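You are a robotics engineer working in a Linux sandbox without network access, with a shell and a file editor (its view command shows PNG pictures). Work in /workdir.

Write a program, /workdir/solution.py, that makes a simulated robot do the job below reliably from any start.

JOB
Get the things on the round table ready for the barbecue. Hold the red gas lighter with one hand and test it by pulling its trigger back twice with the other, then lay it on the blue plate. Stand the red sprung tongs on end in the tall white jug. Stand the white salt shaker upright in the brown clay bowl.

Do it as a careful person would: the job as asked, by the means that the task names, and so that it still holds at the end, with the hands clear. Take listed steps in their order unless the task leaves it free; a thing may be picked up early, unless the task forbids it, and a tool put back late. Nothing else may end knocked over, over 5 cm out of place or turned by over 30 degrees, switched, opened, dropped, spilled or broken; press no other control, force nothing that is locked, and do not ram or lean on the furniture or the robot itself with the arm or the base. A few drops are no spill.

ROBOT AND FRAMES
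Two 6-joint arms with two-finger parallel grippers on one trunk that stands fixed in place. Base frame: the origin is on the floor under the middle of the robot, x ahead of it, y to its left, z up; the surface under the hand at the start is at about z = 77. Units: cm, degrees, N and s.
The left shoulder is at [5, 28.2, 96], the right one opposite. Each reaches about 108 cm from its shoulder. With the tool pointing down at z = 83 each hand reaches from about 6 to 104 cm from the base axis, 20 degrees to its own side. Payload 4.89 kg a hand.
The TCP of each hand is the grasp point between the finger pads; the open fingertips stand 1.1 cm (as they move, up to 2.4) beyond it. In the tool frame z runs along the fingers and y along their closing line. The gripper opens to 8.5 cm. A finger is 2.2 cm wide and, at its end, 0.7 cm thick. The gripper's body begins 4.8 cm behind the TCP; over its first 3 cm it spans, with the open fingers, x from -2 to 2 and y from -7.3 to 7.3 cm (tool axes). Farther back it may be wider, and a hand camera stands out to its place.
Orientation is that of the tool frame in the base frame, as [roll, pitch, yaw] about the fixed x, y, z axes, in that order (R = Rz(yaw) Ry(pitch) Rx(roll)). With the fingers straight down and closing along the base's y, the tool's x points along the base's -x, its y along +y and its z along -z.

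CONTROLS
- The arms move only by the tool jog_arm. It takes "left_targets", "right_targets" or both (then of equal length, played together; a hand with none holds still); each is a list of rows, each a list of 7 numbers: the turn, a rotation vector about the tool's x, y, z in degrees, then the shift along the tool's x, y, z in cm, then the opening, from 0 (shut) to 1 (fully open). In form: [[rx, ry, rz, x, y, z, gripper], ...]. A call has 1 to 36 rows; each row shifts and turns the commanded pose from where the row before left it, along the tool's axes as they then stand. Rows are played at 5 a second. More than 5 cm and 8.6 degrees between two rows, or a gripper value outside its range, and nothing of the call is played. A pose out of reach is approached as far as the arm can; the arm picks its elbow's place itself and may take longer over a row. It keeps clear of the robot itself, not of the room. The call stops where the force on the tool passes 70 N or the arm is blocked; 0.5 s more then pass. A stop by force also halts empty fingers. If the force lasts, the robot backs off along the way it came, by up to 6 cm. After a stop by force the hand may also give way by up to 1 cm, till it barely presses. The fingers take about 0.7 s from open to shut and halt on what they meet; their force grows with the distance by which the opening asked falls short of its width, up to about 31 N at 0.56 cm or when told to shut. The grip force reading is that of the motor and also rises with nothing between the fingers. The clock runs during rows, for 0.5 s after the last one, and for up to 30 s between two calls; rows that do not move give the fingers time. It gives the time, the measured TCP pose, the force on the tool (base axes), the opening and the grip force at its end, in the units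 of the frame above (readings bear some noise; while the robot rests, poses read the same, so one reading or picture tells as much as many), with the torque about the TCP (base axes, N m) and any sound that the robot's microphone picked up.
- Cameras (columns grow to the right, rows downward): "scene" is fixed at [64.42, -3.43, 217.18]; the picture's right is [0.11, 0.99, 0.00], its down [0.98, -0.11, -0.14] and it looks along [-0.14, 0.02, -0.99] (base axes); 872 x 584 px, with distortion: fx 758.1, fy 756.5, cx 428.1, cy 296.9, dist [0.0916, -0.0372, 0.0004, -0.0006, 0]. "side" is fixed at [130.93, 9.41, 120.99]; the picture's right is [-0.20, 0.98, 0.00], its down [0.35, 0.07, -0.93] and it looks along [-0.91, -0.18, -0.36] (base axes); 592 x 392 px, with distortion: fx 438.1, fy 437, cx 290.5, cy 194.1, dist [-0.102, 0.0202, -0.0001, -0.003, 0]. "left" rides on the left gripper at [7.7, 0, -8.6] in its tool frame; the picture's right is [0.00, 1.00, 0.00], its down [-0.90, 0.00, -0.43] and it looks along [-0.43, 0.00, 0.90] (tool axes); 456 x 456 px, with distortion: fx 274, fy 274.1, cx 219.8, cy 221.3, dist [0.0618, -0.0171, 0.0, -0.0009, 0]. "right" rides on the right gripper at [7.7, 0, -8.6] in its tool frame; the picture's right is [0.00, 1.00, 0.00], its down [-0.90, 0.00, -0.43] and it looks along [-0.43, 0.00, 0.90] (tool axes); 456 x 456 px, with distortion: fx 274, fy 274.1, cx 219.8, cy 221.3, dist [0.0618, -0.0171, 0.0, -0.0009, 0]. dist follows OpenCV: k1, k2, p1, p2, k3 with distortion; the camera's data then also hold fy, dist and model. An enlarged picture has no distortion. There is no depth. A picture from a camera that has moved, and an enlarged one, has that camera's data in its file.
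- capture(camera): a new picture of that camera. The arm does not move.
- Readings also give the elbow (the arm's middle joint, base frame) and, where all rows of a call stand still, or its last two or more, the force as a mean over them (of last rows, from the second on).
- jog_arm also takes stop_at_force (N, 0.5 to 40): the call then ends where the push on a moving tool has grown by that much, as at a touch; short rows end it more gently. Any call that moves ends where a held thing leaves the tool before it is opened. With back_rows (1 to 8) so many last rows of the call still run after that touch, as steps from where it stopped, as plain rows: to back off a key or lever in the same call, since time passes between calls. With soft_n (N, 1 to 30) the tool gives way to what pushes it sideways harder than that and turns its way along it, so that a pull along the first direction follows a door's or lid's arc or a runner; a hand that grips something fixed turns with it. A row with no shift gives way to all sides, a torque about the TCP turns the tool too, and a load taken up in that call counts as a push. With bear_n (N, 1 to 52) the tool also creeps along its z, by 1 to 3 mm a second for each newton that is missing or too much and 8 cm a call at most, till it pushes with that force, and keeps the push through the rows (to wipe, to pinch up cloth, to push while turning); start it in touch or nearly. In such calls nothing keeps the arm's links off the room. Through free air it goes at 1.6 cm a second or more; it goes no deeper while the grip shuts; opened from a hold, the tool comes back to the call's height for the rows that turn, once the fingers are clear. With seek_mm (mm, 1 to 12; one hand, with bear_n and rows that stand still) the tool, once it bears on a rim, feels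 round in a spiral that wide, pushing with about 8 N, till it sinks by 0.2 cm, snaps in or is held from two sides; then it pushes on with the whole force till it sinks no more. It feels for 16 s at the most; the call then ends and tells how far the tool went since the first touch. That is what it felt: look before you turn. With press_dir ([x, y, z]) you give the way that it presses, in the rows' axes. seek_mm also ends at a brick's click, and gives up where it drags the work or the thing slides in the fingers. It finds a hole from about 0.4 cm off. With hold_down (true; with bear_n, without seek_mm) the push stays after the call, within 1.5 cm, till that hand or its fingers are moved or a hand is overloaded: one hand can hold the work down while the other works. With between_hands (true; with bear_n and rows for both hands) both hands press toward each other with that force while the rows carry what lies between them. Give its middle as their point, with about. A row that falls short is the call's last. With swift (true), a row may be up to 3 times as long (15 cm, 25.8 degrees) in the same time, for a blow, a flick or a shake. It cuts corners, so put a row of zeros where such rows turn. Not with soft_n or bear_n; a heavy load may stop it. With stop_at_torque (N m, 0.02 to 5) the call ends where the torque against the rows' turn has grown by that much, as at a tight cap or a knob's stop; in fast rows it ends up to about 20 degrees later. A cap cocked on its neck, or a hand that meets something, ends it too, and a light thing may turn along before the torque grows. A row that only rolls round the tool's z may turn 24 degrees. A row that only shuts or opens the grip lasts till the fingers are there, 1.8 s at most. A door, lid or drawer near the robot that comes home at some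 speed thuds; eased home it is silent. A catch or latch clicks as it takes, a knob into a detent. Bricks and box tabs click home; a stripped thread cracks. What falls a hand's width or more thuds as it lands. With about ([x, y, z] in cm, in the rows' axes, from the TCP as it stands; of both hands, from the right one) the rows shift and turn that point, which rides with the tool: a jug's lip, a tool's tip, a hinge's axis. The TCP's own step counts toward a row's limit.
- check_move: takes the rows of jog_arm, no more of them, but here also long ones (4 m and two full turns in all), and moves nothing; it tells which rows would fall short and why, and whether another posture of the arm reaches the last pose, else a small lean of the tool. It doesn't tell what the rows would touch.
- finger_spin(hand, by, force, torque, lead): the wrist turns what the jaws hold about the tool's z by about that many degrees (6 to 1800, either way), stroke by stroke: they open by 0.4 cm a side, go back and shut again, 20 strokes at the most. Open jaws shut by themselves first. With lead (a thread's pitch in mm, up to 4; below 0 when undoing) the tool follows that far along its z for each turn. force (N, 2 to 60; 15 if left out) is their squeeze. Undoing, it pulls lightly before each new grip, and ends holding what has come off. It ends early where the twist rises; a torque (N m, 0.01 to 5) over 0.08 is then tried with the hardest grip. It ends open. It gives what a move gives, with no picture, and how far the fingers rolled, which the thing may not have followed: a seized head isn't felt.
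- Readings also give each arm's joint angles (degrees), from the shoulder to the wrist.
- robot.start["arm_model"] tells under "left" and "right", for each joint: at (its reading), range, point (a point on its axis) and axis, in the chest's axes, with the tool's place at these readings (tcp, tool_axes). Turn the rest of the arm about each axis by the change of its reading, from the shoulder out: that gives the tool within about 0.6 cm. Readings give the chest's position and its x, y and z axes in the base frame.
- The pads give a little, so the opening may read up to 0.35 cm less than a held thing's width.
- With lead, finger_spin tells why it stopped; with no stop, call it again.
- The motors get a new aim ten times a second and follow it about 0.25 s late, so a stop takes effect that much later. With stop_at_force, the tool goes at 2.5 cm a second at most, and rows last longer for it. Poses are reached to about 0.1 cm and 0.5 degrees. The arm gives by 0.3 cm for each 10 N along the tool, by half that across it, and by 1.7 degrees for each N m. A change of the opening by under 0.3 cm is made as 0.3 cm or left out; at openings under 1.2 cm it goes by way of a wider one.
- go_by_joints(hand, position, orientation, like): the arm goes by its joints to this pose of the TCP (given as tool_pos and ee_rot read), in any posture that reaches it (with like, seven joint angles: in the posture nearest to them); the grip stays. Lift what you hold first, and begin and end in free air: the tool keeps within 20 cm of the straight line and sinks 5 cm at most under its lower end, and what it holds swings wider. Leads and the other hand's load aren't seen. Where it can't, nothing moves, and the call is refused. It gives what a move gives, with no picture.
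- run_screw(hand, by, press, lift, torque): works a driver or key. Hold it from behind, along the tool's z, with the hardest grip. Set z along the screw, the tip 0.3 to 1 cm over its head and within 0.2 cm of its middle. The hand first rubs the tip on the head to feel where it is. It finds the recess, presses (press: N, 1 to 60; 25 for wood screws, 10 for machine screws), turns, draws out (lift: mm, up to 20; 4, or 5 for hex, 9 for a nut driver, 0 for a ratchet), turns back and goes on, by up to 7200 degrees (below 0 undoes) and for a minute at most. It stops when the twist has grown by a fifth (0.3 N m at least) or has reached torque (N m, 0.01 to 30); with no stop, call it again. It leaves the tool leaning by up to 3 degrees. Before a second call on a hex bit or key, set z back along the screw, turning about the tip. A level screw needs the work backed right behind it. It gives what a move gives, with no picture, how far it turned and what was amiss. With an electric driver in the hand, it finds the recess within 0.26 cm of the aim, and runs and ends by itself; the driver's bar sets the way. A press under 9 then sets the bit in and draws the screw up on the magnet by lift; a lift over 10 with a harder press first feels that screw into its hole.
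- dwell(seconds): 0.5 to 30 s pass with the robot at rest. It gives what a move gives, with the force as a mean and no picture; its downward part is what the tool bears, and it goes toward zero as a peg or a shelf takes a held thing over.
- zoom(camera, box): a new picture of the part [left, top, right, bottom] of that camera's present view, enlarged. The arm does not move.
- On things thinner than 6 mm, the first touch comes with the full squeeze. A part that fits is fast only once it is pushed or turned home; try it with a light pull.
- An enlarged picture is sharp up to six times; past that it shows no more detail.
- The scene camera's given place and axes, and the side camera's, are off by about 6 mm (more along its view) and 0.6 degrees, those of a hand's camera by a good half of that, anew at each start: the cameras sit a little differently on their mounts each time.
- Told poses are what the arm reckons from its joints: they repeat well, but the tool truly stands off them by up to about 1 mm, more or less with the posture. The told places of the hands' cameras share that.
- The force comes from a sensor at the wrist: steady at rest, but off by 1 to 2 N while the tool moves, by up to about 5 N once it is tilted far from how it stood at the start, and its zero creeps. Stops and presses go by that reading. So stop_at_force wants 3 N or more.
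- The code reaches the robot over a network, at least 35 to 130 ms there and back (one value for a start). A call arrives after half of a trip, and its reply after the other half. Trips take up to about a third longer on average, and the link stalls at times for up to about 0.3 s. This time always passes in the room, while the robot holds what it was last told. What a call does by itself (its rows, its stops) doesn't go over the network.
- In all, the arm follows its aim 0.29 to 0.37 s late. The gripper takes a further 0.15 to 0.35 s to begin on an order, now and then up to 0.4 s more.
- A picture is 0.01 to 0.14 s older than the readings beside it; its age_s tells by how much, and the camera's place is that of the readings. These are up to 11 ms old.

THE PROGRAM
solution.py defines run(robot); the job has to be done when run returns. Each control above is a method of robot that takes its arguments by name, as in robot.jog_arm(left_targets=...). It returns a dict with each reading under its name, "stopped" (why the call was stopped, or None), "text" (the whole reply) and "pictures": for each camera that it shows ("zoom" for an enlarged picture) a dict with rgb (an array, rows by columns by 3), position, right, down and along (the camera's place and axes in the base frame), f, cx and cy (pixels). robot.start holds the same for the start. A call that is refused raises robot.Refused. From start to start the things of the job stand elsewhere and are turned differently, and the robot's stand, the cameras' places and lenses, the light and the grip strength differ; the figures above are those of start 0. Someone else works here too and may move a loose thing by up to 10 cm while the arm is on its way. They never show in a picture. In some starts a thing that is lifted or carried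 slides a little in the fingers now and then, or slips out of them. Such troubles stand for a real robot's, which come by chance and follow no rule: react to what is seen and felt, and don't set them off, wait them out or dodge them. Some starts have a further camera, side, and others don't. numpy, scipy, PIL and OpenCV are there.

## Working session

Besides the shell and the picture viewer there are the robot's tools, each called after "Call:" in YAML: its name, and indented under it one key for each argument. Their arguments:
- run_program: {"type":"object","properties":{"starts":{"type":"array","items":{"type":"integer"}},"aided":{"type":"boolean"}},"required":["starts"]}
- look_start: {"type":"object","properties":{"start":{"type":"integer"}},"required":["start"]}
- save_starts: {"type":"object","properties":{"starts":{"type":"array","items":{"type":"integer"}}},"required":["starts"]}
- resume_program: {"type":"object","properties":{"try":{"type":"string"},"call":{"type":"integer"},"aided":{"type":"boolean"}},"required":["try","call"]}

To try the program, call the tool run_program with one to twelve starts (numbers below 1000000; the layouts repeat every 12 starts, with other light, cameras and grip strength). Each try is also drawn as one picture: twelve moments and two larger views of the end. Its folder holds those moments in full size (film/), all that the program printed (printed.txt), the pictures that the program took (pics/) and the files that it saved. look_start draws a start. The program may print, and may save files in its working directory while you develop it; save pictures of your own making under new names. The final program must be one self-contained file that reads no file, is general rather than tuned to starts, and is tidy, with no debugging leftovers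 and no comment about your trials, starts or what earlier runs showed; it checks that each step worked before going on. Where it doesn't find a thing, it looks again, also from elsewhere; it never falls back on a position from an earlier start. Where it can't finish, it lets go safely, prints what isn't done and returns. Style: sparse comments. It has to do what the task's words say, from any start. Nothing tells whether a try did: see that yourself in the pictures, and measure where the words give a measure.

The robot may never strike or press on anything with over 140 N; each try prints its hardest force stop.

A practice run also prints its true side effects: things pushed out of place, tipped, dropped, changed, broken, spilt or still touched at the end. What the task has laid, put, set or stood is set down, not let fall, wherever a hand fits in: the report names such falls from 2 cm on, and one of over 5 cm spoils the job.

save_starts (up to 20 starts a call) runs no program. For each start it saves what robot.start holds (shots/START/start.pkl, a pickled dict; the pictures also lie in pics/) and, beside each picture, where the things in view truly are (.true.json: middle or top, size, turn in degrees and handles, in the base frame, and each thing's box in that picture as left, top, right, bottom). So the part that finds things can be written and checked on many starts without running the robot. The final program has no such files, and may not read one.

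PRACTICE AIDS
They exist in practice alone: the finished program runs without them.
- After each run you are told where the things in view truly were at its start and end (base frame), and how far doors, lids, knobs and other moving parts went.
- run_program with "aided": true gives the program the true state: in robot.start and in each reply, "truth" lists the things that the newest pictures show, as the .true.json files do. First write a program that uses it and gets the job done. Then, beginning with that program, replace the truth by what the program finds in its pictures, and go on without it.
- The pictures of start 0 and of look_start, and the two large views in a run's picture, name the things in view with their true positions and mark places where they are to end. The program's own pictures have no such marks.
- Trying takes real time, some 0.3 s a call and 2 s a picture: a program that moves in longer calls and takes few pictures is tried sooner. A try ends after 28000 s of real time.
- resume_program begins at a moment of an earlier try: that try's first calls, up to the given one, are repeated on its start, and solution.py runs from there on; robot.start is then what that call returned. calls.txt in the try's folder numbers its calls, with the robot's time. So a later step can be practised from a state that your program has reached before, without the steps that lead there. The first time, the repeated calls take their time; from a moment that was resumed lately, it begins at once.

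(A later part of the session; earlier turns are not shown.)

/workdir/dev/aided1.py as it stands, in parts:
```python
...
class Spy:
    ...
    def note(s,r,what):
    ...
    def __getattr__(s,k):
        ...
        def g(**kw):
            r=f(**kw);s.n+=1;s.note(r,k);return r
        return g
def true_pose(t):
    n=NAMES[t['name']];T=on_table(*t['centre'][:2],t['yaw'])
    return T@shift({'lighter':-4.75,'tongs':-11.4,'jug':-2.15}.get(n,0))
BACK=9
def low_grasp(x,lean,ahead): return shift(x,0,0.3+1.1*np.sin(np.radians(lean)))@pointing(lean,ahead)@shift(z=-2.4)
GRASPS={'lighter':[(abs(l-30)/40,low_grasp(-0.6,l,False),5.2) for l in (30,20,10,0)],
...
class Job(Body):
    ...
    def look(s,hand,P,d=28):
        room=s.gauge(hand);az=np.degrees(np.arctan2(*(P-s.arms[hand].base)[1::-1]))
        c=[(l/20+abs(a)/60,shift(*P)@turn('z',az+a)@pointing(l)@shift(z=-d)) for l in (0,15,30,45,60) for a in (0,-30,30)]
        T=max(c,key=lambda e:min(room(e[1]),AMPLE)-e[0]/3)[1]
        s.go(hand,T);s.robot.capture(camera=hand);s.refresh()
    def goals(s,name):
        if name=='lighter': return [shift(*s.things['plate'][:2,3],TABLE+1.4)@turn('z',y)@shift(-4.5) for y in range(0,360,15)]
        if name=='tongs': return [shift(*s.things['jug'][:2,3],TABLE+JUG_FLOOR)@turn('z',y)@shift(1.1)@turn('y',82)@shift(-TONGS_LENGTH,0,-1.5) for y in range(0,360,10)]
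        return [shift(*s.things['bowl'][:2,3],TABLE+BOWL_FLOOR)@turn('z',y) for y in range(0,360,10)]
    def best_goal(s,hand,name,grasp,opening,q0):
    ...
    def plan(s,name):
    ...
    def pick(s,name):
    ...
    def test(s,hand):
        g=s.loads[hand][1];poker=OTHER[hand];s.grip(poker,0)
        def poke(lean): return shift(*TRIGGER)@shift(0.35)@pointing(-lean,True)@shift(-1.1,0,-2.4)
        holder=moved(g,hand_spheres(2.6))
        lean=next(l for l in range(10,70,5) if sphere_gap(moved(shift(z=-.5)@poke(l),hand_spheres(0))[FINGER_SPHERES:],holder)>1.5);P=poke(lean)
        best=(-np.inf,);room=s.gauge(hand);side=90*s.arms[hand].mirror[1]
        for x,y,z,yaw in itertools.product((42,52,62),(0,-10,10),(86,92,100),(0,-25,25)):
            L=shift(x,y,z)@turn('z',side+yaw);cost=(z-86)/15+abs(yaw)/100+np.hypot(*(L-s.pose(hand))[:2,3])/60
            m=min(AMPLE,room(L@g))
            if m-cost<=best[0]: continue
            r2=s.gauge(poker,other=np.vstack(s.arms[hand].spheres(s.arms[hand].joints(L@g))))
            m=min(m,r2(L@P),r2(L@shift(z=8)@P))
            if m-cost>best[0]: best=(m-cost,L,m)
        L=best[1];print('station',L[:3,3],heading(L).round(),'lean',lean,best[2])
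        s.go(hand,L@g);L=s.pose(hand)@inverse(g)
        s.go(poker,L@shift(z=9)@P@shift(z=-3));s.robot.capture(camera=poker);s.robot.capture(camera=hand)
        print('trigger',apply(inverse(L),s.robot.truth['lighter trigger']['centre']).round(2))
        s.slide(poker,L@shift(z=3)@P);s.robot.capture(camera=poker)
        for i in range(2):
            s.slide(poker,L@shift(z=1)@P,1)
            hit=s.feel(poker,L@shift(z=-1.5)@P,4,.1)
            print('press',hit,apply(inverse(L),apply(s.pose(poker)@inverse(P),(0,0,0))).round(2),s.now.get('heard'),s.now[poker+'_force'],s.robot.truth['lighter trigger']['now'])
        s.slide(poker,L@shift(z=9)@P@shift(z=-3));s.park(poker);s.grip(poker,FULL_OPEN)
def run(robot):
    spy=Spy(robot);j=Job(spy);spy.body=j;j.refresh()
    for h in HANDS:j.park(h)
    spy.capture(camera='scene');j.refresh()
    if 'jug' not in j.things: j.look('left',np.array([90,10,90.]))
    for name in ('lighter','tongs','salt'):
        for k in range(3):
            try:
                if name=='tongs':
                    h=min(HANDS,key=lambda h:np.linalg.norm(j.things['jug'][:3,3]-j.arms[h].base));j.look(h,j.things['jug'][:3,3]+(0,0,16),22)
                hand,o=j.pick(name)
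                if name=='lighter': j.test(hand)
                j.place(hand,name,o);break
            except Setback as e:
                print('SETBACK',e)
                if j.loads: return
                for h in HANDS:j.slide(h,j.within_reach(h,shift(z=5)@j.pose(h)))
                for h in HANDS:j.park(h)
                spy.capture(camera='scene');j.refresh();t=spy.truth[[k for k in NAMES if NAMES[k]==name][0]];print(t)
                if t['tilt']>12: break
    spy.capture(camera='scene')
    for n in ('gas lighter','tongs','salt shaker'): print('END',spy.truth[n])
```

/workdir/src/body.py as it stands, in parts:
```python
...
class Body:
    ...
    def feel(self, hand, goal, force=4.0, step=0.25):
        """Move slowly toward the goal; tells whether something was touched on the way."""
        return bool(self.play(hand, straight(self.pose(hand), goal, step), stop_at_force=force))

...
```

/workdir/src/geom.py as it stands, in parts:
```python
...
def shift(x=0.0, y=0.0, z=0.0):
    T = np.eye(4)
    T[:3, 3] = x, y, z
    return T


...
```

View /workdir/dev/a.png

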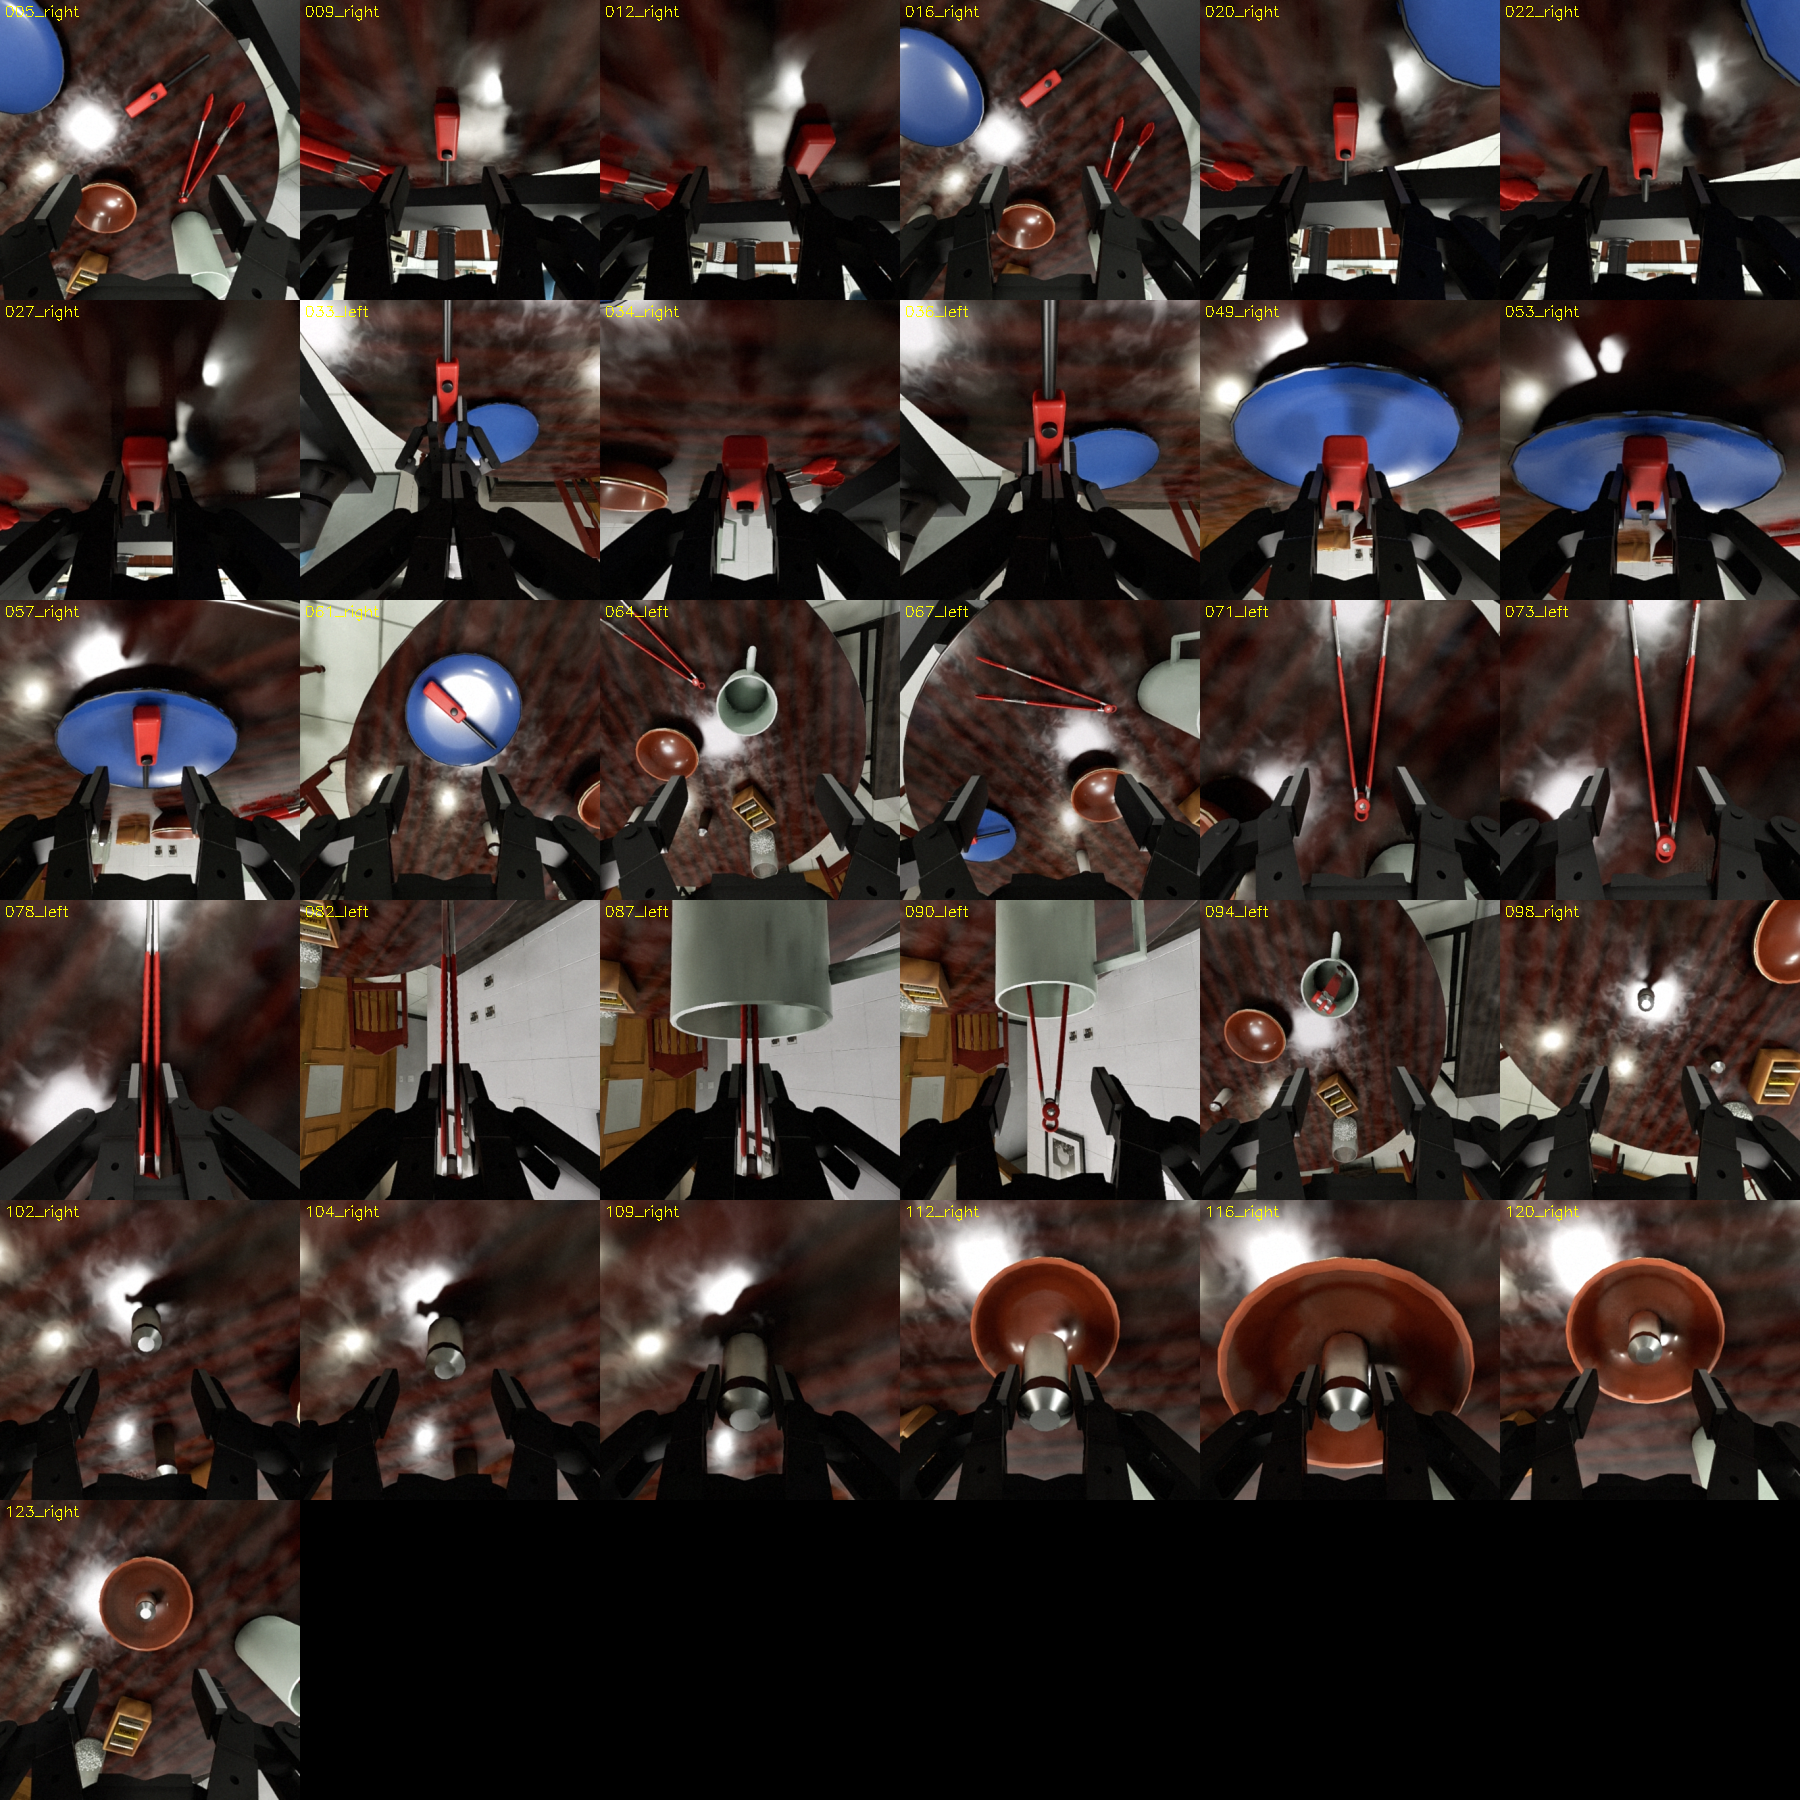

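```bash
cd /workdir; df -h . | tail -1; python3 - <<'E'
s=open('dev/aided1.py').read()
s=s.replace("return T@shift({'lighter':-4.75,'tongs':-11.4,'jug':-2.15}.get(n,0))","return T@shift({'lighter':-4.75,'tongs':-11.4,'jug':-2.15}.get(n,0),-1.55*(n=='tongs'))")
s=s.replace("r=f(**kw);s.n+=1;s.note(r,k);return r","""r=f(**kw);s.n+=1;s.note(r,k)
            if k in('capture','zoom'):
                c=dict(list(r['pictures'].values())[0]);c['png']=cv2.imencode('.png',c.pop('rgb'))[1]
                b=s.body;rec=dict(kind=k,camera=kw['camera'],pic=c,truth={n:dict(t) for n,t in s.truth.items()},seen=[t['name'] for t in r.get('truth') or []],call=s.n,
                    now={a:v for a,v in b.now.items() if a not in('pictures','truth','text')},loads=dict(b.loads),tag=getattr(b,'tag',''))
                with open('data.pkl','ab') as fh: pickle.dump(rec,fh)
            return r""")
s=s.replace("hit=s.feel(poker,L@shift(z=-1.5)@P,4,.1)","hit=s.feel(poker,L@shift(z=-1.5)@P,5.5,.1)")
s=s.replace("BOWL_FLOOR)@turn","0.5)@turn")
s=s.replace("""                hand,o=j.pick(name)""","""                if name=='salt': j.look(j.plan(name)[0],j.things['bowl'][:3,3]+(0,0,6),26)
                hand,o=j.pick(name)""")
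open('dev/aided1.py','w').write(s)
E
cp dev/aided1.py solution.py
```

```text
/dev/vda        252G  1.6G   80G   2% /
```

Call:
run_program:
  starts: [1,2,3,4,5,6,7,8,9,10,11,12]
  aided: true

```text
start 1: the program ran to its end; ended at 161 s after 97 calls; force stops 0; side effects: none; picture: runs/008_start1/film.png
truly, at the start (base frame, cm): gas lighter middle [44.0, 1.3, 78.1], turned -19.0 degrees; lighter trigger middle [41.4, 2.2, 79.6], slid to -0.0 (shut 0.0, open 0.4); enamel plate middle [49.4, -24.8, 78.1], turned -65.0 degrees; tongs middle [68.5, 10.2, 78.5], turned 167.0 degrees; jug top [55.8, 47.1, 77.4], turned -100.0 degrees; salt shaker middle [96.1, -14.3, 80.8], turned 133.0 degrees; clay bowl middle [81.1, -6.6, 80.1], turned 80.0 degrees; jug middle [55.4, 45.0, 85.0], turned -100.0 degrees; tea sachet middle [85.7, 21.8, 80.1], turned 110.0 degrees; tea sachet middle [89.0, 23.0, 80.1], turned 110.0 degrees; sachet box middle [89.0, 23.0, 79.7], turned 20.0 degrees; tea sachet middle [92.3, 24.2, 80.1], turned 110.0 degrees
truly, at the end (base frame, cm): gas lighter middle [49.6, -24.6, 79.3], turned 60.0 degrees; lighter trigger middle [48.2, -26.9, 80.8], slid to -0.0 (shut 0.0, open 0.4); enamel plate middle [49.4, -24.8, 78.1], turned -65.0 degrees; tongs middle [57.4, 46.1, 90.8], turned -47.0 degrees; jug top [55.8, 47.2, 77.4], turned -99.0 degrees; salt shaker middle [81.1, -6.7, 81.3], turned 145.0 degrees; clay bowl middle [81.1, -6.6, 80.1], turned 80.0 degrees; jug middle [55.4, 45.1, 85.0], turned -99.0 degrees
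truly, parts that move: lighter trigger slides from 0 (shut) to 4 (open) mm: -0 at the start, -0 to 3.1 on the way, -0 at the end
 tongs left lean 25.0 margins [2.5  1.14] [14. 61. 44. 80. 89.  1.]
   ** MOVED tongs [68.5, 10.2, 78.5] 167.0 -> [68.9, 11.9, 78.5] 159.0 0 call 53 jog_arm [74.22, 10.46, 80.06] [37.99, -42.08, 113.95]
width 1.36
   in hand tongs [4.35 0.21 3.73] tilt 0 z [77.0, 80.0] open 1.36 34.9 F [-0.9, -0.1, 5.2] t 86.5 call 54
   in hand tongs [4.41 0.21 3.69] tilt 0 z [80.8, 83.9] open 1.36 34.8 F [-1.5, -0.7, 0.2] t 87.9 call 56
goal 1.26 [-22.  11. 148. 216.  88.  -1.]
   in hand tongs [3.74 0.18 5.11] tilt 93 z [94.7, 122.1] open 1.36 35.5 F [-0.6, 4.3, -3.9] t 93.2 call 57
   in hand tongs [4.08 0.19 4.9 ] tilt 92 z [78.6, 106.0] open 1.36 35.2 F [-1.2, 4.6, -3.7] t 96.4 call 60
   in hand tongs [4.09 0.25 4.91] tilt 92 z [77.3, 104.7] open 1.36 35.0 F [-0.9, 4.7, -1.5] t 98.8 call 61
   stopped: stopped in row 9 (left hand): the force on the tool changed by as much as was asked; the commanded pose now li
touch True at 0.74
   ** MOVED tongs [57.5, 48.0, 91.0] 96.0 -> [57.2, 46.1, 90.9] 19.0 91 call 63 jog_arm [55.75, 47.11, 97.07] [38.0, -42.08, 113.94]
plan salt right lean 15.0 margins [2.5  1.46] [  9.  67.  37. 118.  89.  -4.]
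plan salt right lean 15.0 margins [2.5  1.46] [  9.  67.  37. 118.  89.  -4.]
plan salt right lean 15.0 margins [2.5  1.46] [  9.  67.  37. 118.  89.  -4.]
width 3.81
   in hand salt shaker [0.31 0.01 2.  ] tilt 0 z [77.0, 84.7] open 3.81 39.6 F [0.5, 0.1, 1.0] t 141.6 call 81
   in hand salt shaker [0.34 0.02 2.06] tilt 0 z [81.0, 88.7] open 3.71 39.6 F [0.2, 0.2, -1.0] t 143.0 call 83
goal 1.42 [ 16.  49.  72. 136.  89.  -4.]
   in hand salt shaker [ 0.37 -0.    2.  ] tilt 0 z [85.5, 93.2] open 3.71 39.8 F [0.5, 0.5, 0.3] t 145.6 call 84
   in hand salt shaker [ 0.34 -0.05  2.01] tilt 0 z [79.5, 87.2] open 3.71 39.5 F [0.9, 0.5, 0.3] t 147.6 call 87
   in hand salt shaker [ 0.36 -0.04  2.01] tilt 0 z [77.5, 85.2] open 3.71 39.5 F [0.5, 1.2, 1.7] t 150.7 call 88
   stopped: stopped in row 12 (right hand): the force on the tool changed by as much as was asked; the commanded pose now 
touch True at 0.02
END {'name': 'gas lighter', 'centre': [49.6, -24.6, 79.3], 'size': [18.5, 2.6, 2.2], 'yaw': 60.0, 'tilt': 1, 'foot_top_z': [78.0, 80.6]}
END {'name': 'tongs', 'centre': [57.4, 46.1, 90.8], 'size': [26.9, 4.5, 3.0], 'yaw': -47.0, 'tilt': 90, 'foot_top_z': [77.4, 104.3], 'handles': [[56.9, 47.5, 94.0]]}
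END {'name': 'salt shaker', 'centre': [81.1, -6.7, 81.3], 'size': [3.8, 3.7, 7.7], 'yaw': 145.0, 'tilt': 0, 'foot_top_z': [77.5, 85.2]}

start 2: the program ran to its end; ended at 156 s after 97 calls; force stops 0; side effects: none; picture: runs/008_start2/film.png
truly, at the start (base frame, cm): gas lighter middle [44.8, -12.5, 78.1], turned 175.0 degrees; lighter trigger middle [47.5, -12.7, 79.6], slid to -0.0 (shut 0.0, open 0.4); enamel plate middle [58.2, -30.8, 78.1], turned -168.0 degrees; tongs middle [69.8, 6.8, 78.5], turned 3.0 degrees; jug top [71.6, 26.7, 77.4], turned -151.0 degrees; salt shaker middle [96.9, 6.1, 80.8], turned -53.0 degrees; clay bowl middle [90.5, -13.3, 80.1], turned -157.0 degrees; jug middle [69.7, 25.7, 85.0], turned -151.0 degrees; tea sachet middle [90.7, 16.8, 80.1], turned 110.0 degrees; tea sachet middle [94.0, 18.0, 80.1], turned 110.0 degrees; sachet box middle [94.0, 18.0, 79.7], turned 20.0 degrees; tea sachet middle [97.3, 19.2, 80.1], turned 110.0 degrees
truly, at the end (base frame, cm): gas lighter middle [58.3, -30.5, 79.3], turned 60.0 degrees; lighter trigger middle [56.9, -32.8, 80.8], slid to -0.0 (shut 0.0, open 0.4); enamel plate middle [58.2, -30.8, 78.1], turned -168.0 degrees; tongs middle [70.4, 27.8, 90.8], turned 161.0 degrees; salt shaker middle [90.5, -13.3, 81.3], turned -50.0 degrees; clay bowl middle [90.5, -13.3, 80.1], turned -157.0 degrees
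truly, parts that move: lighter trigger slides from 0 (shut) to 4 (open) mm: -0 at the start, -0 to 3.1 on the way, -0 at the end
tilt 0 z [77.0, 80.0] open 1.33 26.5 F [-0.3, -0.7, 1.3] t 88.9 call 54
   in hand tongs [-4.28 -0.23  3.62] tilt 0 z [80.9, 84.0] open 1.33 26.1 F [-0.2, -0.4, -0.9] t 90.3 call 56
goal 1.06 [-10.  49.  50.  50.  57.  25.]
   in hand tongs [-4.28 -0.2   3.7 ] tilt 82 z [95.0, 122.4] open 1.33 26.0 F [-0.5, 0.9, -1.3] t 95.5 call 57
   in hand tongs [-4.21 -0.17  3.63] tilt 82 z [78.9, 106.4] open 1.33 25.9 F [-0.2, 1.0, -1.2] t 98.7 call 60
   in hand tongs [-4.19 -0.23  3.66] tilt 82 z [77.3, 104.8] open 1.33 26.7 F [-0.4, 1.2, 0.7] t 101.4 call 61
   stopped: stopped in row 11 (left hand): the force on the tool changed by as much as was asked; the commanded pose now l
touch True at 0.41
   ** MOVED tongs [71.2, 25.9, 91.1] 5.0 -> [70.0, 27.2, 90.9] 53.0 87 call 63 jog_arm [71.5, 26.64, 96.62] [38.01, -41.94, 114.01]
   ** MOVED tongs [70.0, 27.2, 90.9] 53.0 -> [70.6, 28.0, 90.9] -127.0 91 call 64 jog_arm [75.21, 31.12, 100.44] [38.02, -41.93, 114.01]
   ** MOVED tongs [70.6, 28.0, 90.9] -127.0 -> [70.4, 27.8, 90.9] 53.0 90 call 65 capture None None
plan salt left lean 30.0 margins [2.5  1.37] [  8.  71.  33. 122.  66. -52.]
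plan salt left lean 30.0 margins [2.5  1.37] [  8.  71.  33. 122.  66. -52.]
plan salt left lean 30.0 margins [2.5  1.37] [  8.  71.  33. 122.  66. -52.]
width 3.78
   in hand salt shaker [0.74 0.02 2.1 ] tilt 0 z [77.0, 84.7] open 3.78 29.5 F [-0.2, -0.2, 0.8] t 137.7 call 81
   in hand salt shaker [0.75 0.02 2.06] tilt 0 z [81.0, 88.7] open 3.78 29.8 F [-0.1, -0.2, -0.7] t 139.0 call 83
goal 1.37 [ 21.  76.  24. 123.  72. -35.]
   in hand salt shaker [0.71 0.06 2.01] tilt 0 z [85.7, 93.4] open 3.78 29.7 F [0.0, -0.4, 0.0] t 141.6 call 84
   in hand salt shaker [0.77 0.01 2.01] tilt 0 z [79.4, 87.2] open 3.78 29.3 F [-0.1, -0.3, -0.1] t 143.4 call 87
   in hand salt shaker [0.7  0.01 2.  ] tilt 0 z [77.5, 85.2] open 3.78 30.4 F [0.5, -0.5, 1.5] t 146.6 call 88
   stopped: stopped in row 13 (left hand): the force on the tool changed by as much as was asked; the commanded pose now l
touch True at -0.01
END {'name': 'gas lighter', 'centre': [58.3, -30.5, 79.3], 'size': [18.5, 2.6, 2.2], 'yaw': 60.0, 'tilt': 4, 'foot_top_z': [77.9, 80.6]}
END {'name': 'tongs', 'centre': [70.4, 27.8, 90.8], 'size': [26.9, 4.5, 3.0], 'yaw': 161.0, 'tilt': 90, 'foot_top_z': [77.4, 104.3], 'handles': [[71.6, 27.0, 94.0]]}
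END {'name': 'salt shaker', 'centre': [90.5, -13.3, 81.3], 'size': [3.8, 3.7, 7.7], 'yaw': -50.0, 'tilt': 0, 'foot_top_z': [77.5, 85.2]}

start 3: the program ran to its end; ended at 159 s after 98 calls; force stops 0; side effects: none; picture: runs/008_start3/film.png
truly, at the start (base frame, cm): gas lighter middle [51.4, 4.8, 78.1], turned -147.0 degrees; lighter trigger middle [53.7, 6.3, 79.6], slid to -0.0 (shut 0.0, open 0.4); enamel plate middle [80.4, -12.1, 78.1], turned -17.0 degrees; tongs middle [41.7, 8.4, 78.5], turned -131.0 degrees; jug top [47.1, 49.1, 77.4], turned 49.0 degrees; salt shaker middle [101.7, 57.3, 80.8], turned 80.0 degrees; clay bowl middle [85.4, 30.5, 80.1], turned 116.0 degrees; jug middle [48.5, 50.7, 85.0], turned 49.0 degrees; tea sachet middle [69.9, 44.2, 80.1], turned 155.0 degrees; tea sachet middle [71.4, 47.4, 80.1], turned 155.0 degrees; sachet box middle [71.4, 47.4, 79.7], turned 65.0 degrees; tea sachet middle [72.9, 50.5, 80.1], turned 155.0 degrees
truly, at the end (base frame, cm): gas lighter middle [80.5, -12.4, 79.2], turned -90.0 degrees; lighter trigger middle [80.4, -9.7, 80.7], slid to -0.0 (shut 0.0, open 0.4); enamel plate middle [80.4, -12.1, 78.1], turned -17.0 degrees; tongs middle [48.0, 48.7, 90.8], turned 49.0 degrees; salt shaker middle [85.4, 30.6, 81.3], turned 60.0 degrees; clay bowl middle [85.4, 30.5, 80.1], turned 116.0 degrees; jug middle [48.4, 50.7, 85.0], turned 48.0 degrees
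truly, parts that move: lighter trigger slides from 0 (shut) to 4 (open) mm: -0 at the start, -0 to 3.3 on the way, -0 at the end
44.07, 13.54, 80.05] [37.97, -42.01, 113.99]
width 1.36
   in hand tongs [-4.29 -0.25  3.69] tilt 0 z [77.0, 80.0] open 1.36 23.7 F [0.0, 0.8, 1.1] t 93.5 call 55
   in hand tongs [-4.33 -0.24  3.72] tilt 0 z [80.9, 83.9] open 1.36 23.9 F [0.8, 1.7, -2.6] t 95.1 call 57
goal 1.23 [  -1.    6.  137.  159.  146. -109.]
   in hand tongs [-4.34 -0.22  3.79] tilt 82 z [94.8, 122.2] open 1.36 23.4 F [0.7, -6.4, 1.4] t 100.1 call 58
   in hand tongs [-4.28 -0.16  3.79] tilt 83 z [78.9, 106.3] open 1.36 23.6 F [0.3, -6.2, 1.6] t 103.5 call 61
   in hand tongs [-4.28 -0.16  3.72] tilt 83 z [77.3, 104.8] open 1.36 23.4 F [0.8, -5.7, 3.2] t 106.1 call 62
   stopped: stopped in row 10 (left hand): the force on the tool changed by as much as was asked; the commanded pose now l
touch True at 0.44
   ** MOVED tongs [46.9, 50.0, 91.1] -147.0 -> [48.0, 48.3, 90.9] 81.0 92 call 64 jog_arm [47.0, 49.15, 96.7] [37.97, -42.01, 113.99]
   ** MOVED tongs [48.0, 48.3, 90.9] 81.0 -> [48.0, 48.7, 90.9] 79.0 90 call 65 jog_arm [46.04, 43.33, 100.52] [37.97, -42.01, 113.99]
plan salt left lean 30.0 margins [2.5  1.36] [-21.  65.  46. 138.  75. -27.]
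plan salt left lean 30.0 margins [1.56 1.36] [-15.  66.  45. 140.  97.  13.]
plan salt left lean 30.0 margins [1.56 1.36] [-15.  66.  45. 140.  97.  13.]
width 3.73
   in hand salt shaker [0.64 0.   1.96] tilt 0 z [77.0, 84.7] open 3.73 24.2 F [-0.2, -1.5, 1.8] t 137.2 call 82
   in hand salt shaker [ 0.65 -0.03  1.84] tilt 0 z [81.0, 88.7] open 3.73 24.7 F [-0.5, -1.5, 0.1] t 138.8 call 84
goal 1.33 [  0.  45.  88. 163.  95.   9.]
   in hand salt shaker [0.62 0.01 1.92] tilt 0 z [85.5, 93.3] open 3.73 23.6 F [-1.7, -0.8, 1.2] t 142.6 call 85
   in hand salt shaker [ 0.62 -0.03  1.86] tilt 1 z [79.5, 87.2] open 3.73 23.6 F [-1.1, -0.8, 0.4] t 144.8 call 88
   in hand salt shaker [ 0.62 -0.07  1.86] tilt 0 z [77.5, 85.2] open 3.73 23.6 F [-1.2, -0.8, 1.9] t 148.1 call 89
   stopped: stopped in row 13 (left hand): the force on the tool changed by as much as was asked; the commanded pose now l
touch True at 0.0
END {'name': 'gas lighter', 'centre': [80.5, -12.4, 79.2], 'size': [18.5, 2.6, 2.2], 'yaw': -90.0, 'tilt': 2, 'foot_top_z': [77.7, 80.6]}
END {'name': 'tongs', 'centre': [48.0, 48.7, 90.8], 'size': [26.9, 4.5, 3.0], 'yaw': 49.0, 'tilt': 90, 'foot_top_z': [77.4, 104.3], 'handles': [[46.6, 49.0, 94.0]]}
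END {'name': 'salt shaker', 'centre': [85.4, 30.6, 81.3], 'size': [3.8, 3.7, 7.7], 'yaw': 60.0, 'tilt': 0, 'foot_top_z': [77.5, 85.2]}

start 4: the program ran to its end; ended at 200 s after 120 calls; force stops 0; side effects: jug was pushed out of place; picture: runs/008_start4/film.png
truly, at the start (base frame, cm): gas lighter middle [41.6, -5.0, 78.1], turned 25.0 degrees; lighter trigger middle [39.1, -6.1, 79.6], slid to -0.0 (shut 0.0, open 0.4); enamel plate middle [49.4, -24.7, 78.1], turned 56.0 degrees; tongs middle [68.4, -9.6, 78.5], turned -33.0 degrees; jug top [98.9, 2.2, 77.4], turned 47.0 degrees; salt shaker middle [99.1, -49.4, 80.8], turned -107.0 degrees; clay bowl middle [91.7, -28.1, 80.1], turned -110.0 degrees
truly, at the end (base frame, cm): gas lighter middle [49.5, -24.9, 79.2], turned -90.0 degrees; lighter trigger middle [49.4, -22.2, 80.7], slid to -0.0 (shut 0.0, open 0.4); enamel plate middle [49.4, -24.7, 78.1], turned 56.0 degrees; tongs middle [102.5, 1.4, 89.2], turned 12.0 degrees; jug top [93.7, 2.1, 77.4], turned 52.0 degrees; salt shaker middle [91.7, -28.1, 81.3], turned -89.0 degrees; clay bowl middle [91.7, -28.1, 80.1], turned -110.0 degrees
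truly, parts that move: lighter trigger slides from 0 (shut) to 4 (open) mm: -0 at the start, -0 to 3.1 on the way, -0 at the end
, -1.7] t 129.2 call 79
goal 1.18 [ 20.  67.  39. 163.  98.   5.]
   in hand tongs [2.27 0.13 5.83] tilt 124 z [97.1, 121.4] open 1.47 29.0 F [-1.7, 0.9, -1.1] t 135.8 call 80
   in hand tongs [2.34 0.11 5.83] tilt 124 z [81.0, 105.3] open 1.47 29.8 F [-0.5, 0.3, -0.4] t 138.8 call 83
   ** MOVED jug [100.3, 3.7, 85.0] 47.0 -> [97.8, 3.6, 85.0] 49.0 0 call 83 jog_arm [38.04, 41.98, 114.2] [98.86, 2.18, 98.24]
   in hand tongs [2.29 0.13 5.84] tilt 124 z [77.1, 101.5] open 1.47 29.3 F [-0.1, 0.6, 1.1] t 144.1 call 84
   ** MOVED jug [97.8, 3.6, 85.0] 49.0 -> [95.2, 3.5, 85.0] 49.0 0 call 84 jog_arm [38.04, 41.98, 114.2] [98.81, 2.15, 94.39]
   stopped: stopped in row 23 (right hand): the force on the tool changed by as much as was asked; the commanded pose now 
touch True at -1.94
   ** MOVED tongs [102.4, 2.9, 89.3] 23.0 -> [102.5, 1.4, 89.2] 12.0 122 call 86 jog_arm [38.04, 41.98, 114.2] [98.81, 2.15, 94.4]
   ** MOVED jug [95.2, 3.5, 85.0] 49.0 -> [95.0, 3.8, 85.0] 52.0 0 call 86 jog_arm [38.04, 41.98, 114.2] [98.81, 2.15, 94.4]
plan salt right lean 15.0 margins [2.5  1.47] [-15.  66.  38. 115.  81. -37.]
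plan salt right lean 15.0 margins [2.5  1.47] [-15.  66.  38. 115.  81. -37.]
plan salt right lean 15.0 margins [2.5  1.47] [-15.  66.  38. 115.  81. -37.]
width 3.71
   in hand salt shaker [ 0.36 -0.04  2.1 ] tilt 0 z [77.0, 84.7] open 3.71 32.1 F [-0.8, -0.2, 1.1] t 181.5 call 104
   in hand salt shaker [ 0.32 -0.04  2.05] tilt 0 z [80.9, 88.7] open 3.71 32.7 F [-0.8, -0.1, -0.7] t 182.8 call 106
goal 1.42 [ -3.  54.  60. 125.  80. -42.]
   in hand salt shaker [ 0.31 -0.04  2.01] tilt 0 z [85.5, 93.2] open 3.71 32.9 F [-0.5, -0.5, 0.0] t 185.5 call 107
   in hand salt shaker [0.36 0.01 2.04] tilt 0 z [79.4, 87.2] open 3.71 32.7 F [-0.7, 0.0, -0.2] t 187.4 call 110
   in hand salt shaker [ 0.33 -0.04  1.99] tilt 0 z [77.5, 85.2] open 3.71 32.7 F [-1.0, 0.4, 1.3] t 190.4 call 111
   stopped: stopped in row 12 (right hand): the force on the tool changed by as much as was asked; the commanded pose now 
touch True at -0.01
END {'name': 'gas lighter', 'centre': [49.5, -24.9, 79.2], 'size': [18.5, 2.6, 2.2], 'yaw': -90.0, 'tilt': 3, 'foot_top_z': [77.6, 80.7]}
END {'name': 'tongs', 'centre': [102.5, 1.4, 89.2], 'size': [26.9, 4.5, 3.0], 'yaw': 12.0, 'tilt': 122, 'foot_top_z': [77.0, 101.4], 'handles': [[100.6, 2.5, 91.9]]}
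END {'name': 'salt shaker', 'centre': [91.7, -28.1, 81.3], 'size': [3.8, 3.7, 7.7], 'yaw': -89.0, 'tilt': 0, 'foot_top_z': [77.5, 85.2]}

start 5: the program ran to its end; ended at 162 s after 97 calls; force stops 0; side effects: none; picture: runs/008_start5/film.png
truly, at the start (base frame, cm): gas lighter middle [39.0, -0.3, 78.1], turned -159.0 degrees; lighter trigger middle [41.6, 0.7, 79.6], slid to -0.0 (shut 0.0, open 0.4); enamel plate middle [49.0, -23.0, 78.1], turned 0.0 degrees; tongs middle [55.0, 11.4, 78.5], turned -171.0 degrees; jug top [56.6, 27.5, 77.4], turned 126.0 degrees; salt shaker middle [73.1, 6.0, 80.8], turned 8.0 degrees; clay bowl middle [73.7, -9.4, 80.1], turned -128.0 degrees; jug middle [55.3, 29.2, 85.0], turned 126.0 degrees
truly, at the end (base frame, cm): gas lighter middle [49.0, -23.3, 79.2], turned -105.0 degrees; lighter trigger middle [49.7, -20.7, 80.7], slid to -0.0 (shut 0.0, open 0.4); enamel plate middle [49.0, -23.0, 78.1], turned 0.0 degrees; tongs middle [56.4, 25.9, 90.8], turned -174.0 degrees; jug top [56.6, 27.6, 77.4], turned 125.0 degrees; salt shaker middle [73.8, -9.5, 81.3], turned 1.0 degrees; clay bowl middle [73.7, -9.4, 80.1], turned -128.0 degrees; jug middle [55.3, 29.3, 85.0], turned 125.0 degrees
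truly, parts that move: lighter trigger slides from 0 (shut) to 4 (open) mm: -0 at the start, -0 to 3.1 on the way, -0 at the end
0 0 call 53 jog_arm [60.46, 13.9, 79.92] [37.84, -41.95, 114.0]
width 1.32
   in hand tongs [3.93 0.2  4.5 ] tilt 0 z [77.0, 80.0] open 1.32 20.1 F [-0.6, 0.7, 2.0] t 83.0 call 54
   in hand tongs [3.95 0.15 4.49] tilt 0 z [80.8, 83.9] open 1.32 19.9 F [-0.6, -0.6, -3.5] t 84.4 call 56
goal 1.39 [ -3.   5. 141. 192.  80.  -9.]
   in hand tongs [3.85 0.18 4.59] tilt 82 z [95.0, 122.4] open 1.32 19.6 F [0.7, -1.7, -0.2] t 89.1 call 57
   in hand tongs [3.85 0.22 4.55] tilt 83 z [78.9, 106.3] open 1.32 20.1 F [0.3, -1.6, 0.8] t 92.2 call 60
   in hand tongs [3.82 0.24 4.5 ] tilt 83 z [77.3, 104.8] open 1.32 20.0 F [1.0, -1.3, 1.9] t 95.0 call 61
   stopped: stopped in row 11 (left hand): the force on the tool changed by as much as was asked; the commanded pose now l
touch True at 0.37
   ** MOVED tongs [57.6, 27.6, 91.1] 122.0 -> [55.9, 26.0, 90.9] -6.0 92 call 63 jog_arm [56.85, 27.45, 96.95] [37.85, -41.95, 114.0]
   ** MOVED tongs [55.9, 26.0, 90.9] -6.0 -> [56.5, 25.9, 90.9] 174.0 90 call 64 jog_arm [51.78, 28.34, 101.72] [37.85, -41.95, 114.0]
plan salt left lean 0.0 margins [2.5  1.54] [ 18.  46.  72. 118.  90. -74.]
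plan salt left lean 0.0 margins [2.5  1.54] [ 18.  46.  72. 118.  90. -74.]
plan salt left lean 0.0 margins [2.5  1.54] [ 18.  46.  72. 118.  90. -74.]
width 3.72
   in hand salt shaker [0.03 0.06 2.11] tilt 0 z [77.0, 84.7] open 3.72 19.2 F [-0.4, -0.3, 0.1] t 142.5 call 81
   in hand salt shaker [-0.01 -0.02  2.19] tilt 0 z [81.0, 88.7] open 3.72 19.7 F [0.0, 0.0, -1.8] t 143.9 call 83
goal 1.5 [ 28.  59.  47. 105.  90. -72.]
   in hand salt shaker [ 0.04 -0.05  2.18] tilt 0 z [85.5, 93.2] open 3.72 19.1 F [0.4, -0.2, -1.3] t 146.3 call 84
   in hand salt shaker [-0.03  0.06  2.12] tilt 0 z [79.5, 87.2] open 3.72 19.7 F [0.8, 0.9, -0.9] t 148.0 call 87
   in hand salt shaker [-0.02  0.04  2.1 ] tilt 0 z [77.5, 85.2] open 3.72 19.4 F [-0.2, 0.5, -0.2] t 151.1 call 88
   stopped: stopped in row 13 (left hand): the force on the tool changed by as much as was asked; the commanded pose now l
touch True at -0.01
END {'name': 'gas lighter', 'centre': [49.0, -23.3, 79.2], 'size': [18.5, 2.6, 2.2], 'yaw': -105.0, 'tilt': 2, 'foot_top_z': [77.8, 80.6]}
END {'name': 'tongs', 'centre': [56.4, 25.9, 90.8], 'size': [26.9, 4.5, 3.0], 'yaw': -174.0, 'tilt': 90, 'foot_top_z': [77.4, 104.3], 'handles': [[56.6, 27.4, 94.0]]}
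END {'name': 'salt shaker', 'centre': [73.8, -9.5, 81.3], 'size': [3.8, 3.7, 7.7], 'yaw': 1.0, 'tilt': 0, 'foot_top_z': [77.5, 85.2]}

start 6: the program ran to its end; ended at 187 s after 127 calls; force stops 0; side effects: none; picture: runs/008_start6/film.png
truly, at the start (base frame, cm): gas lighter middle [48.2, -2.3, 78.1], turned 4.0 degrees; lighter trigger middle [45.5, -2.5, 79.6], slid to -0.0 (shut 0.0, open 0.4); enamel plate middle [51.0, -22.0, 78.1], turned 0.0 degrees; tongs middle [42.5, 20.2, 78.5], turned 95.0 degrees; jug top [55.6, 8.0, 77.4], turned 81.0 degrees; salt shaker middle [106.7, 14.6, 80.8], turned 66.0 degrees; clay bowl middle [76.1, -6.0, 80.1], turned 176.0 degrees; tea sachet middle [85.7, 26.8, 80.1], turned 110.0 degrees; tea sachet middle [89.0, 28.0, 80.1], turned 110.0 degrees; jug middle [55.9, 10.1, 85.0], turned 81.0 degrees; sachet box middle [89.0, 28.0, 79.7], turned 20.0 degrees; tea sachet middle [92.3, 29.2, 80.1], turned 110.0 degrees
truly, at the end (base frame, cm): gas lighter middle [51.4, -21.7, 79.3], turned 61.0 degrees; lighter trigger middle [50.1, -24.1, 80.7], slid to -0.0 (shut 0.0, open 0.4); enamel plate middle [51.0, -22.0, 78.1], turned 0.0 degrees; tongs middle [54.8, 7.2, 90.8], turned -147.0 degrees; jug top [55.6, 8.0, 77.4], turned 80.0 degrees; salt shaker middle [106.7, 14.6, 80.8], turned 66.0 degrees; clay bowl middle [76.1, -6.0, 80.1], turned 176.0 degrees
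truly, parts that move: lighter trigger slides from 0 (shut) to 4 (open) mm: -0 at the start, -0 to 3 on the way, -0 at the end
ft hand): the force on the tool changed by as much as was asked; the commanded pose now li
width 0.0
   in hand salt shaker [ 2.18 -0.36  7.26] tilt 0 z [77.0, 84.7] open 0.0 30.2 F [1.6, -2.7, 12.6] t 123.3 call 81
   in hand salt shaker [ 4.22 -0.49  9.78] tilt 0 z [77.0, 84.7] open 0.0 30.2 F [-0.6, -0.6, -0.3] t 124.6 call 83
SETBACK the salt slipped out of the left hand
{'name': 'salt shaker', 'centre': [106.7, 14.6, 80.8], 'size': [3.8, 3.7, 7.7], 'yaw': 66.0, 'tilt': 0, 'foot_top_z': [77.0, 84.7]}
plan salt left lean 40.0 margins [2.4  0.97] [  2.  83.  14. 129.  64. -35.]
plan salt left lean 40.0 margins [2.4  0.97] [  2.  83.  14. 129.  64. -35.]
plan salt left lean 40.0 margins [2.4  0.97] [  2.  83.  14. 129.  64. -35.]
   stopped: stopped in row 3 (left hand): the force on the tool changed by as much as was asked; the commanded pose now li
width 0.0
   in hand salt shaker [ 1.64 -0.26  6.8 ] tilt 0 z [77.0, 84.7] open 0.0 35.0 F [-0.2, -0.7, -0.3] t 152.5 call 100
   in hand salt shaker [ 4.19 -0.45  9.84] tilt 0 z [77.0, 84.7] open 0.0 34.2 F [-0.3, -0.3, -0.5] t 153.8 call 102
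SETBACK the salt slipped out of the left hand
{'name': 'salt shaker', 'centre': [106.7, 14.6, 80.8], 'size': [3.8, 3.7, 7.7], 'yaw': 66.0, 'tilt': 0, 'foot_top_z': [77.0, 84.7]}
plan salt left lean 40.0 margins [2.4  0.97] [  2.  83.  14. 129.  64. -35.]
plan salt left lean 40.0 margins [2.4  0.97] [  2.  83.  14. 129.  64. -35.]
plan salt left lean 40.0 margins [2.4  0.97] [  2.  83.  14. 129.  64. -35.]
   stopped: stopped in row 3 (left hand): the force on the tool changed by as much as was asked; the commanded pose now li
width 0.0
   in hand salt shaker [ 1.71 -0.39  6.92] tilt 0 z [77.0, 84.7] open 0.0 35.2 F [-0.7, -0.5, -0.1] t 178.3 call 119
   in hand salt shaker [ 4.28 -0.62 10.03] tilt 0 z [77.0, 84.7] open 0.0 34.2 F [-0.7, -0.5, -0.5] t 179.6 call 121
SETBACK the salt slipped out of the left hand
{'name': 'salt shaker', 'centre': [106.7, 14.6, 80.8], 'size': [3.8, 3.7, 7.7], 'yaw': 66.0, 'tilt': 0, 'foot_top_z': [77.0, 84.7]}
END {'name': 'gas lighter', 'centre': [51.4, -21.7, 79.3], 'size': [18.5, 2.6, 2.2], 'yaw': 61.0, 'tilt': 4, 'foot_top_z': [78.0, 80.5]}
END {'name': 'tongs', 'centre': [54.8, 7.2, 90.8], 'size': [26.9, 4.5, 3.0], 'yaw': -147.0, 'tilt': 90, 'foot_top_z': [77.4, 104.3], 'handles': [[55.3, 8.5, 94.0]]}
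END {'name': 'salt shaker', 'centre': [106.7, 14.6, 80.8], 'size': [3.8, 3.7, 7.7], 'yaw': 66.0, 'tilt': 0, 'foot_top_z': [77.0, 84.7]}

start 7: the program ran to its end; ended at 147 s after 97 calls; force stops 0; side effects: none; picture: runs/008_start7/film.png
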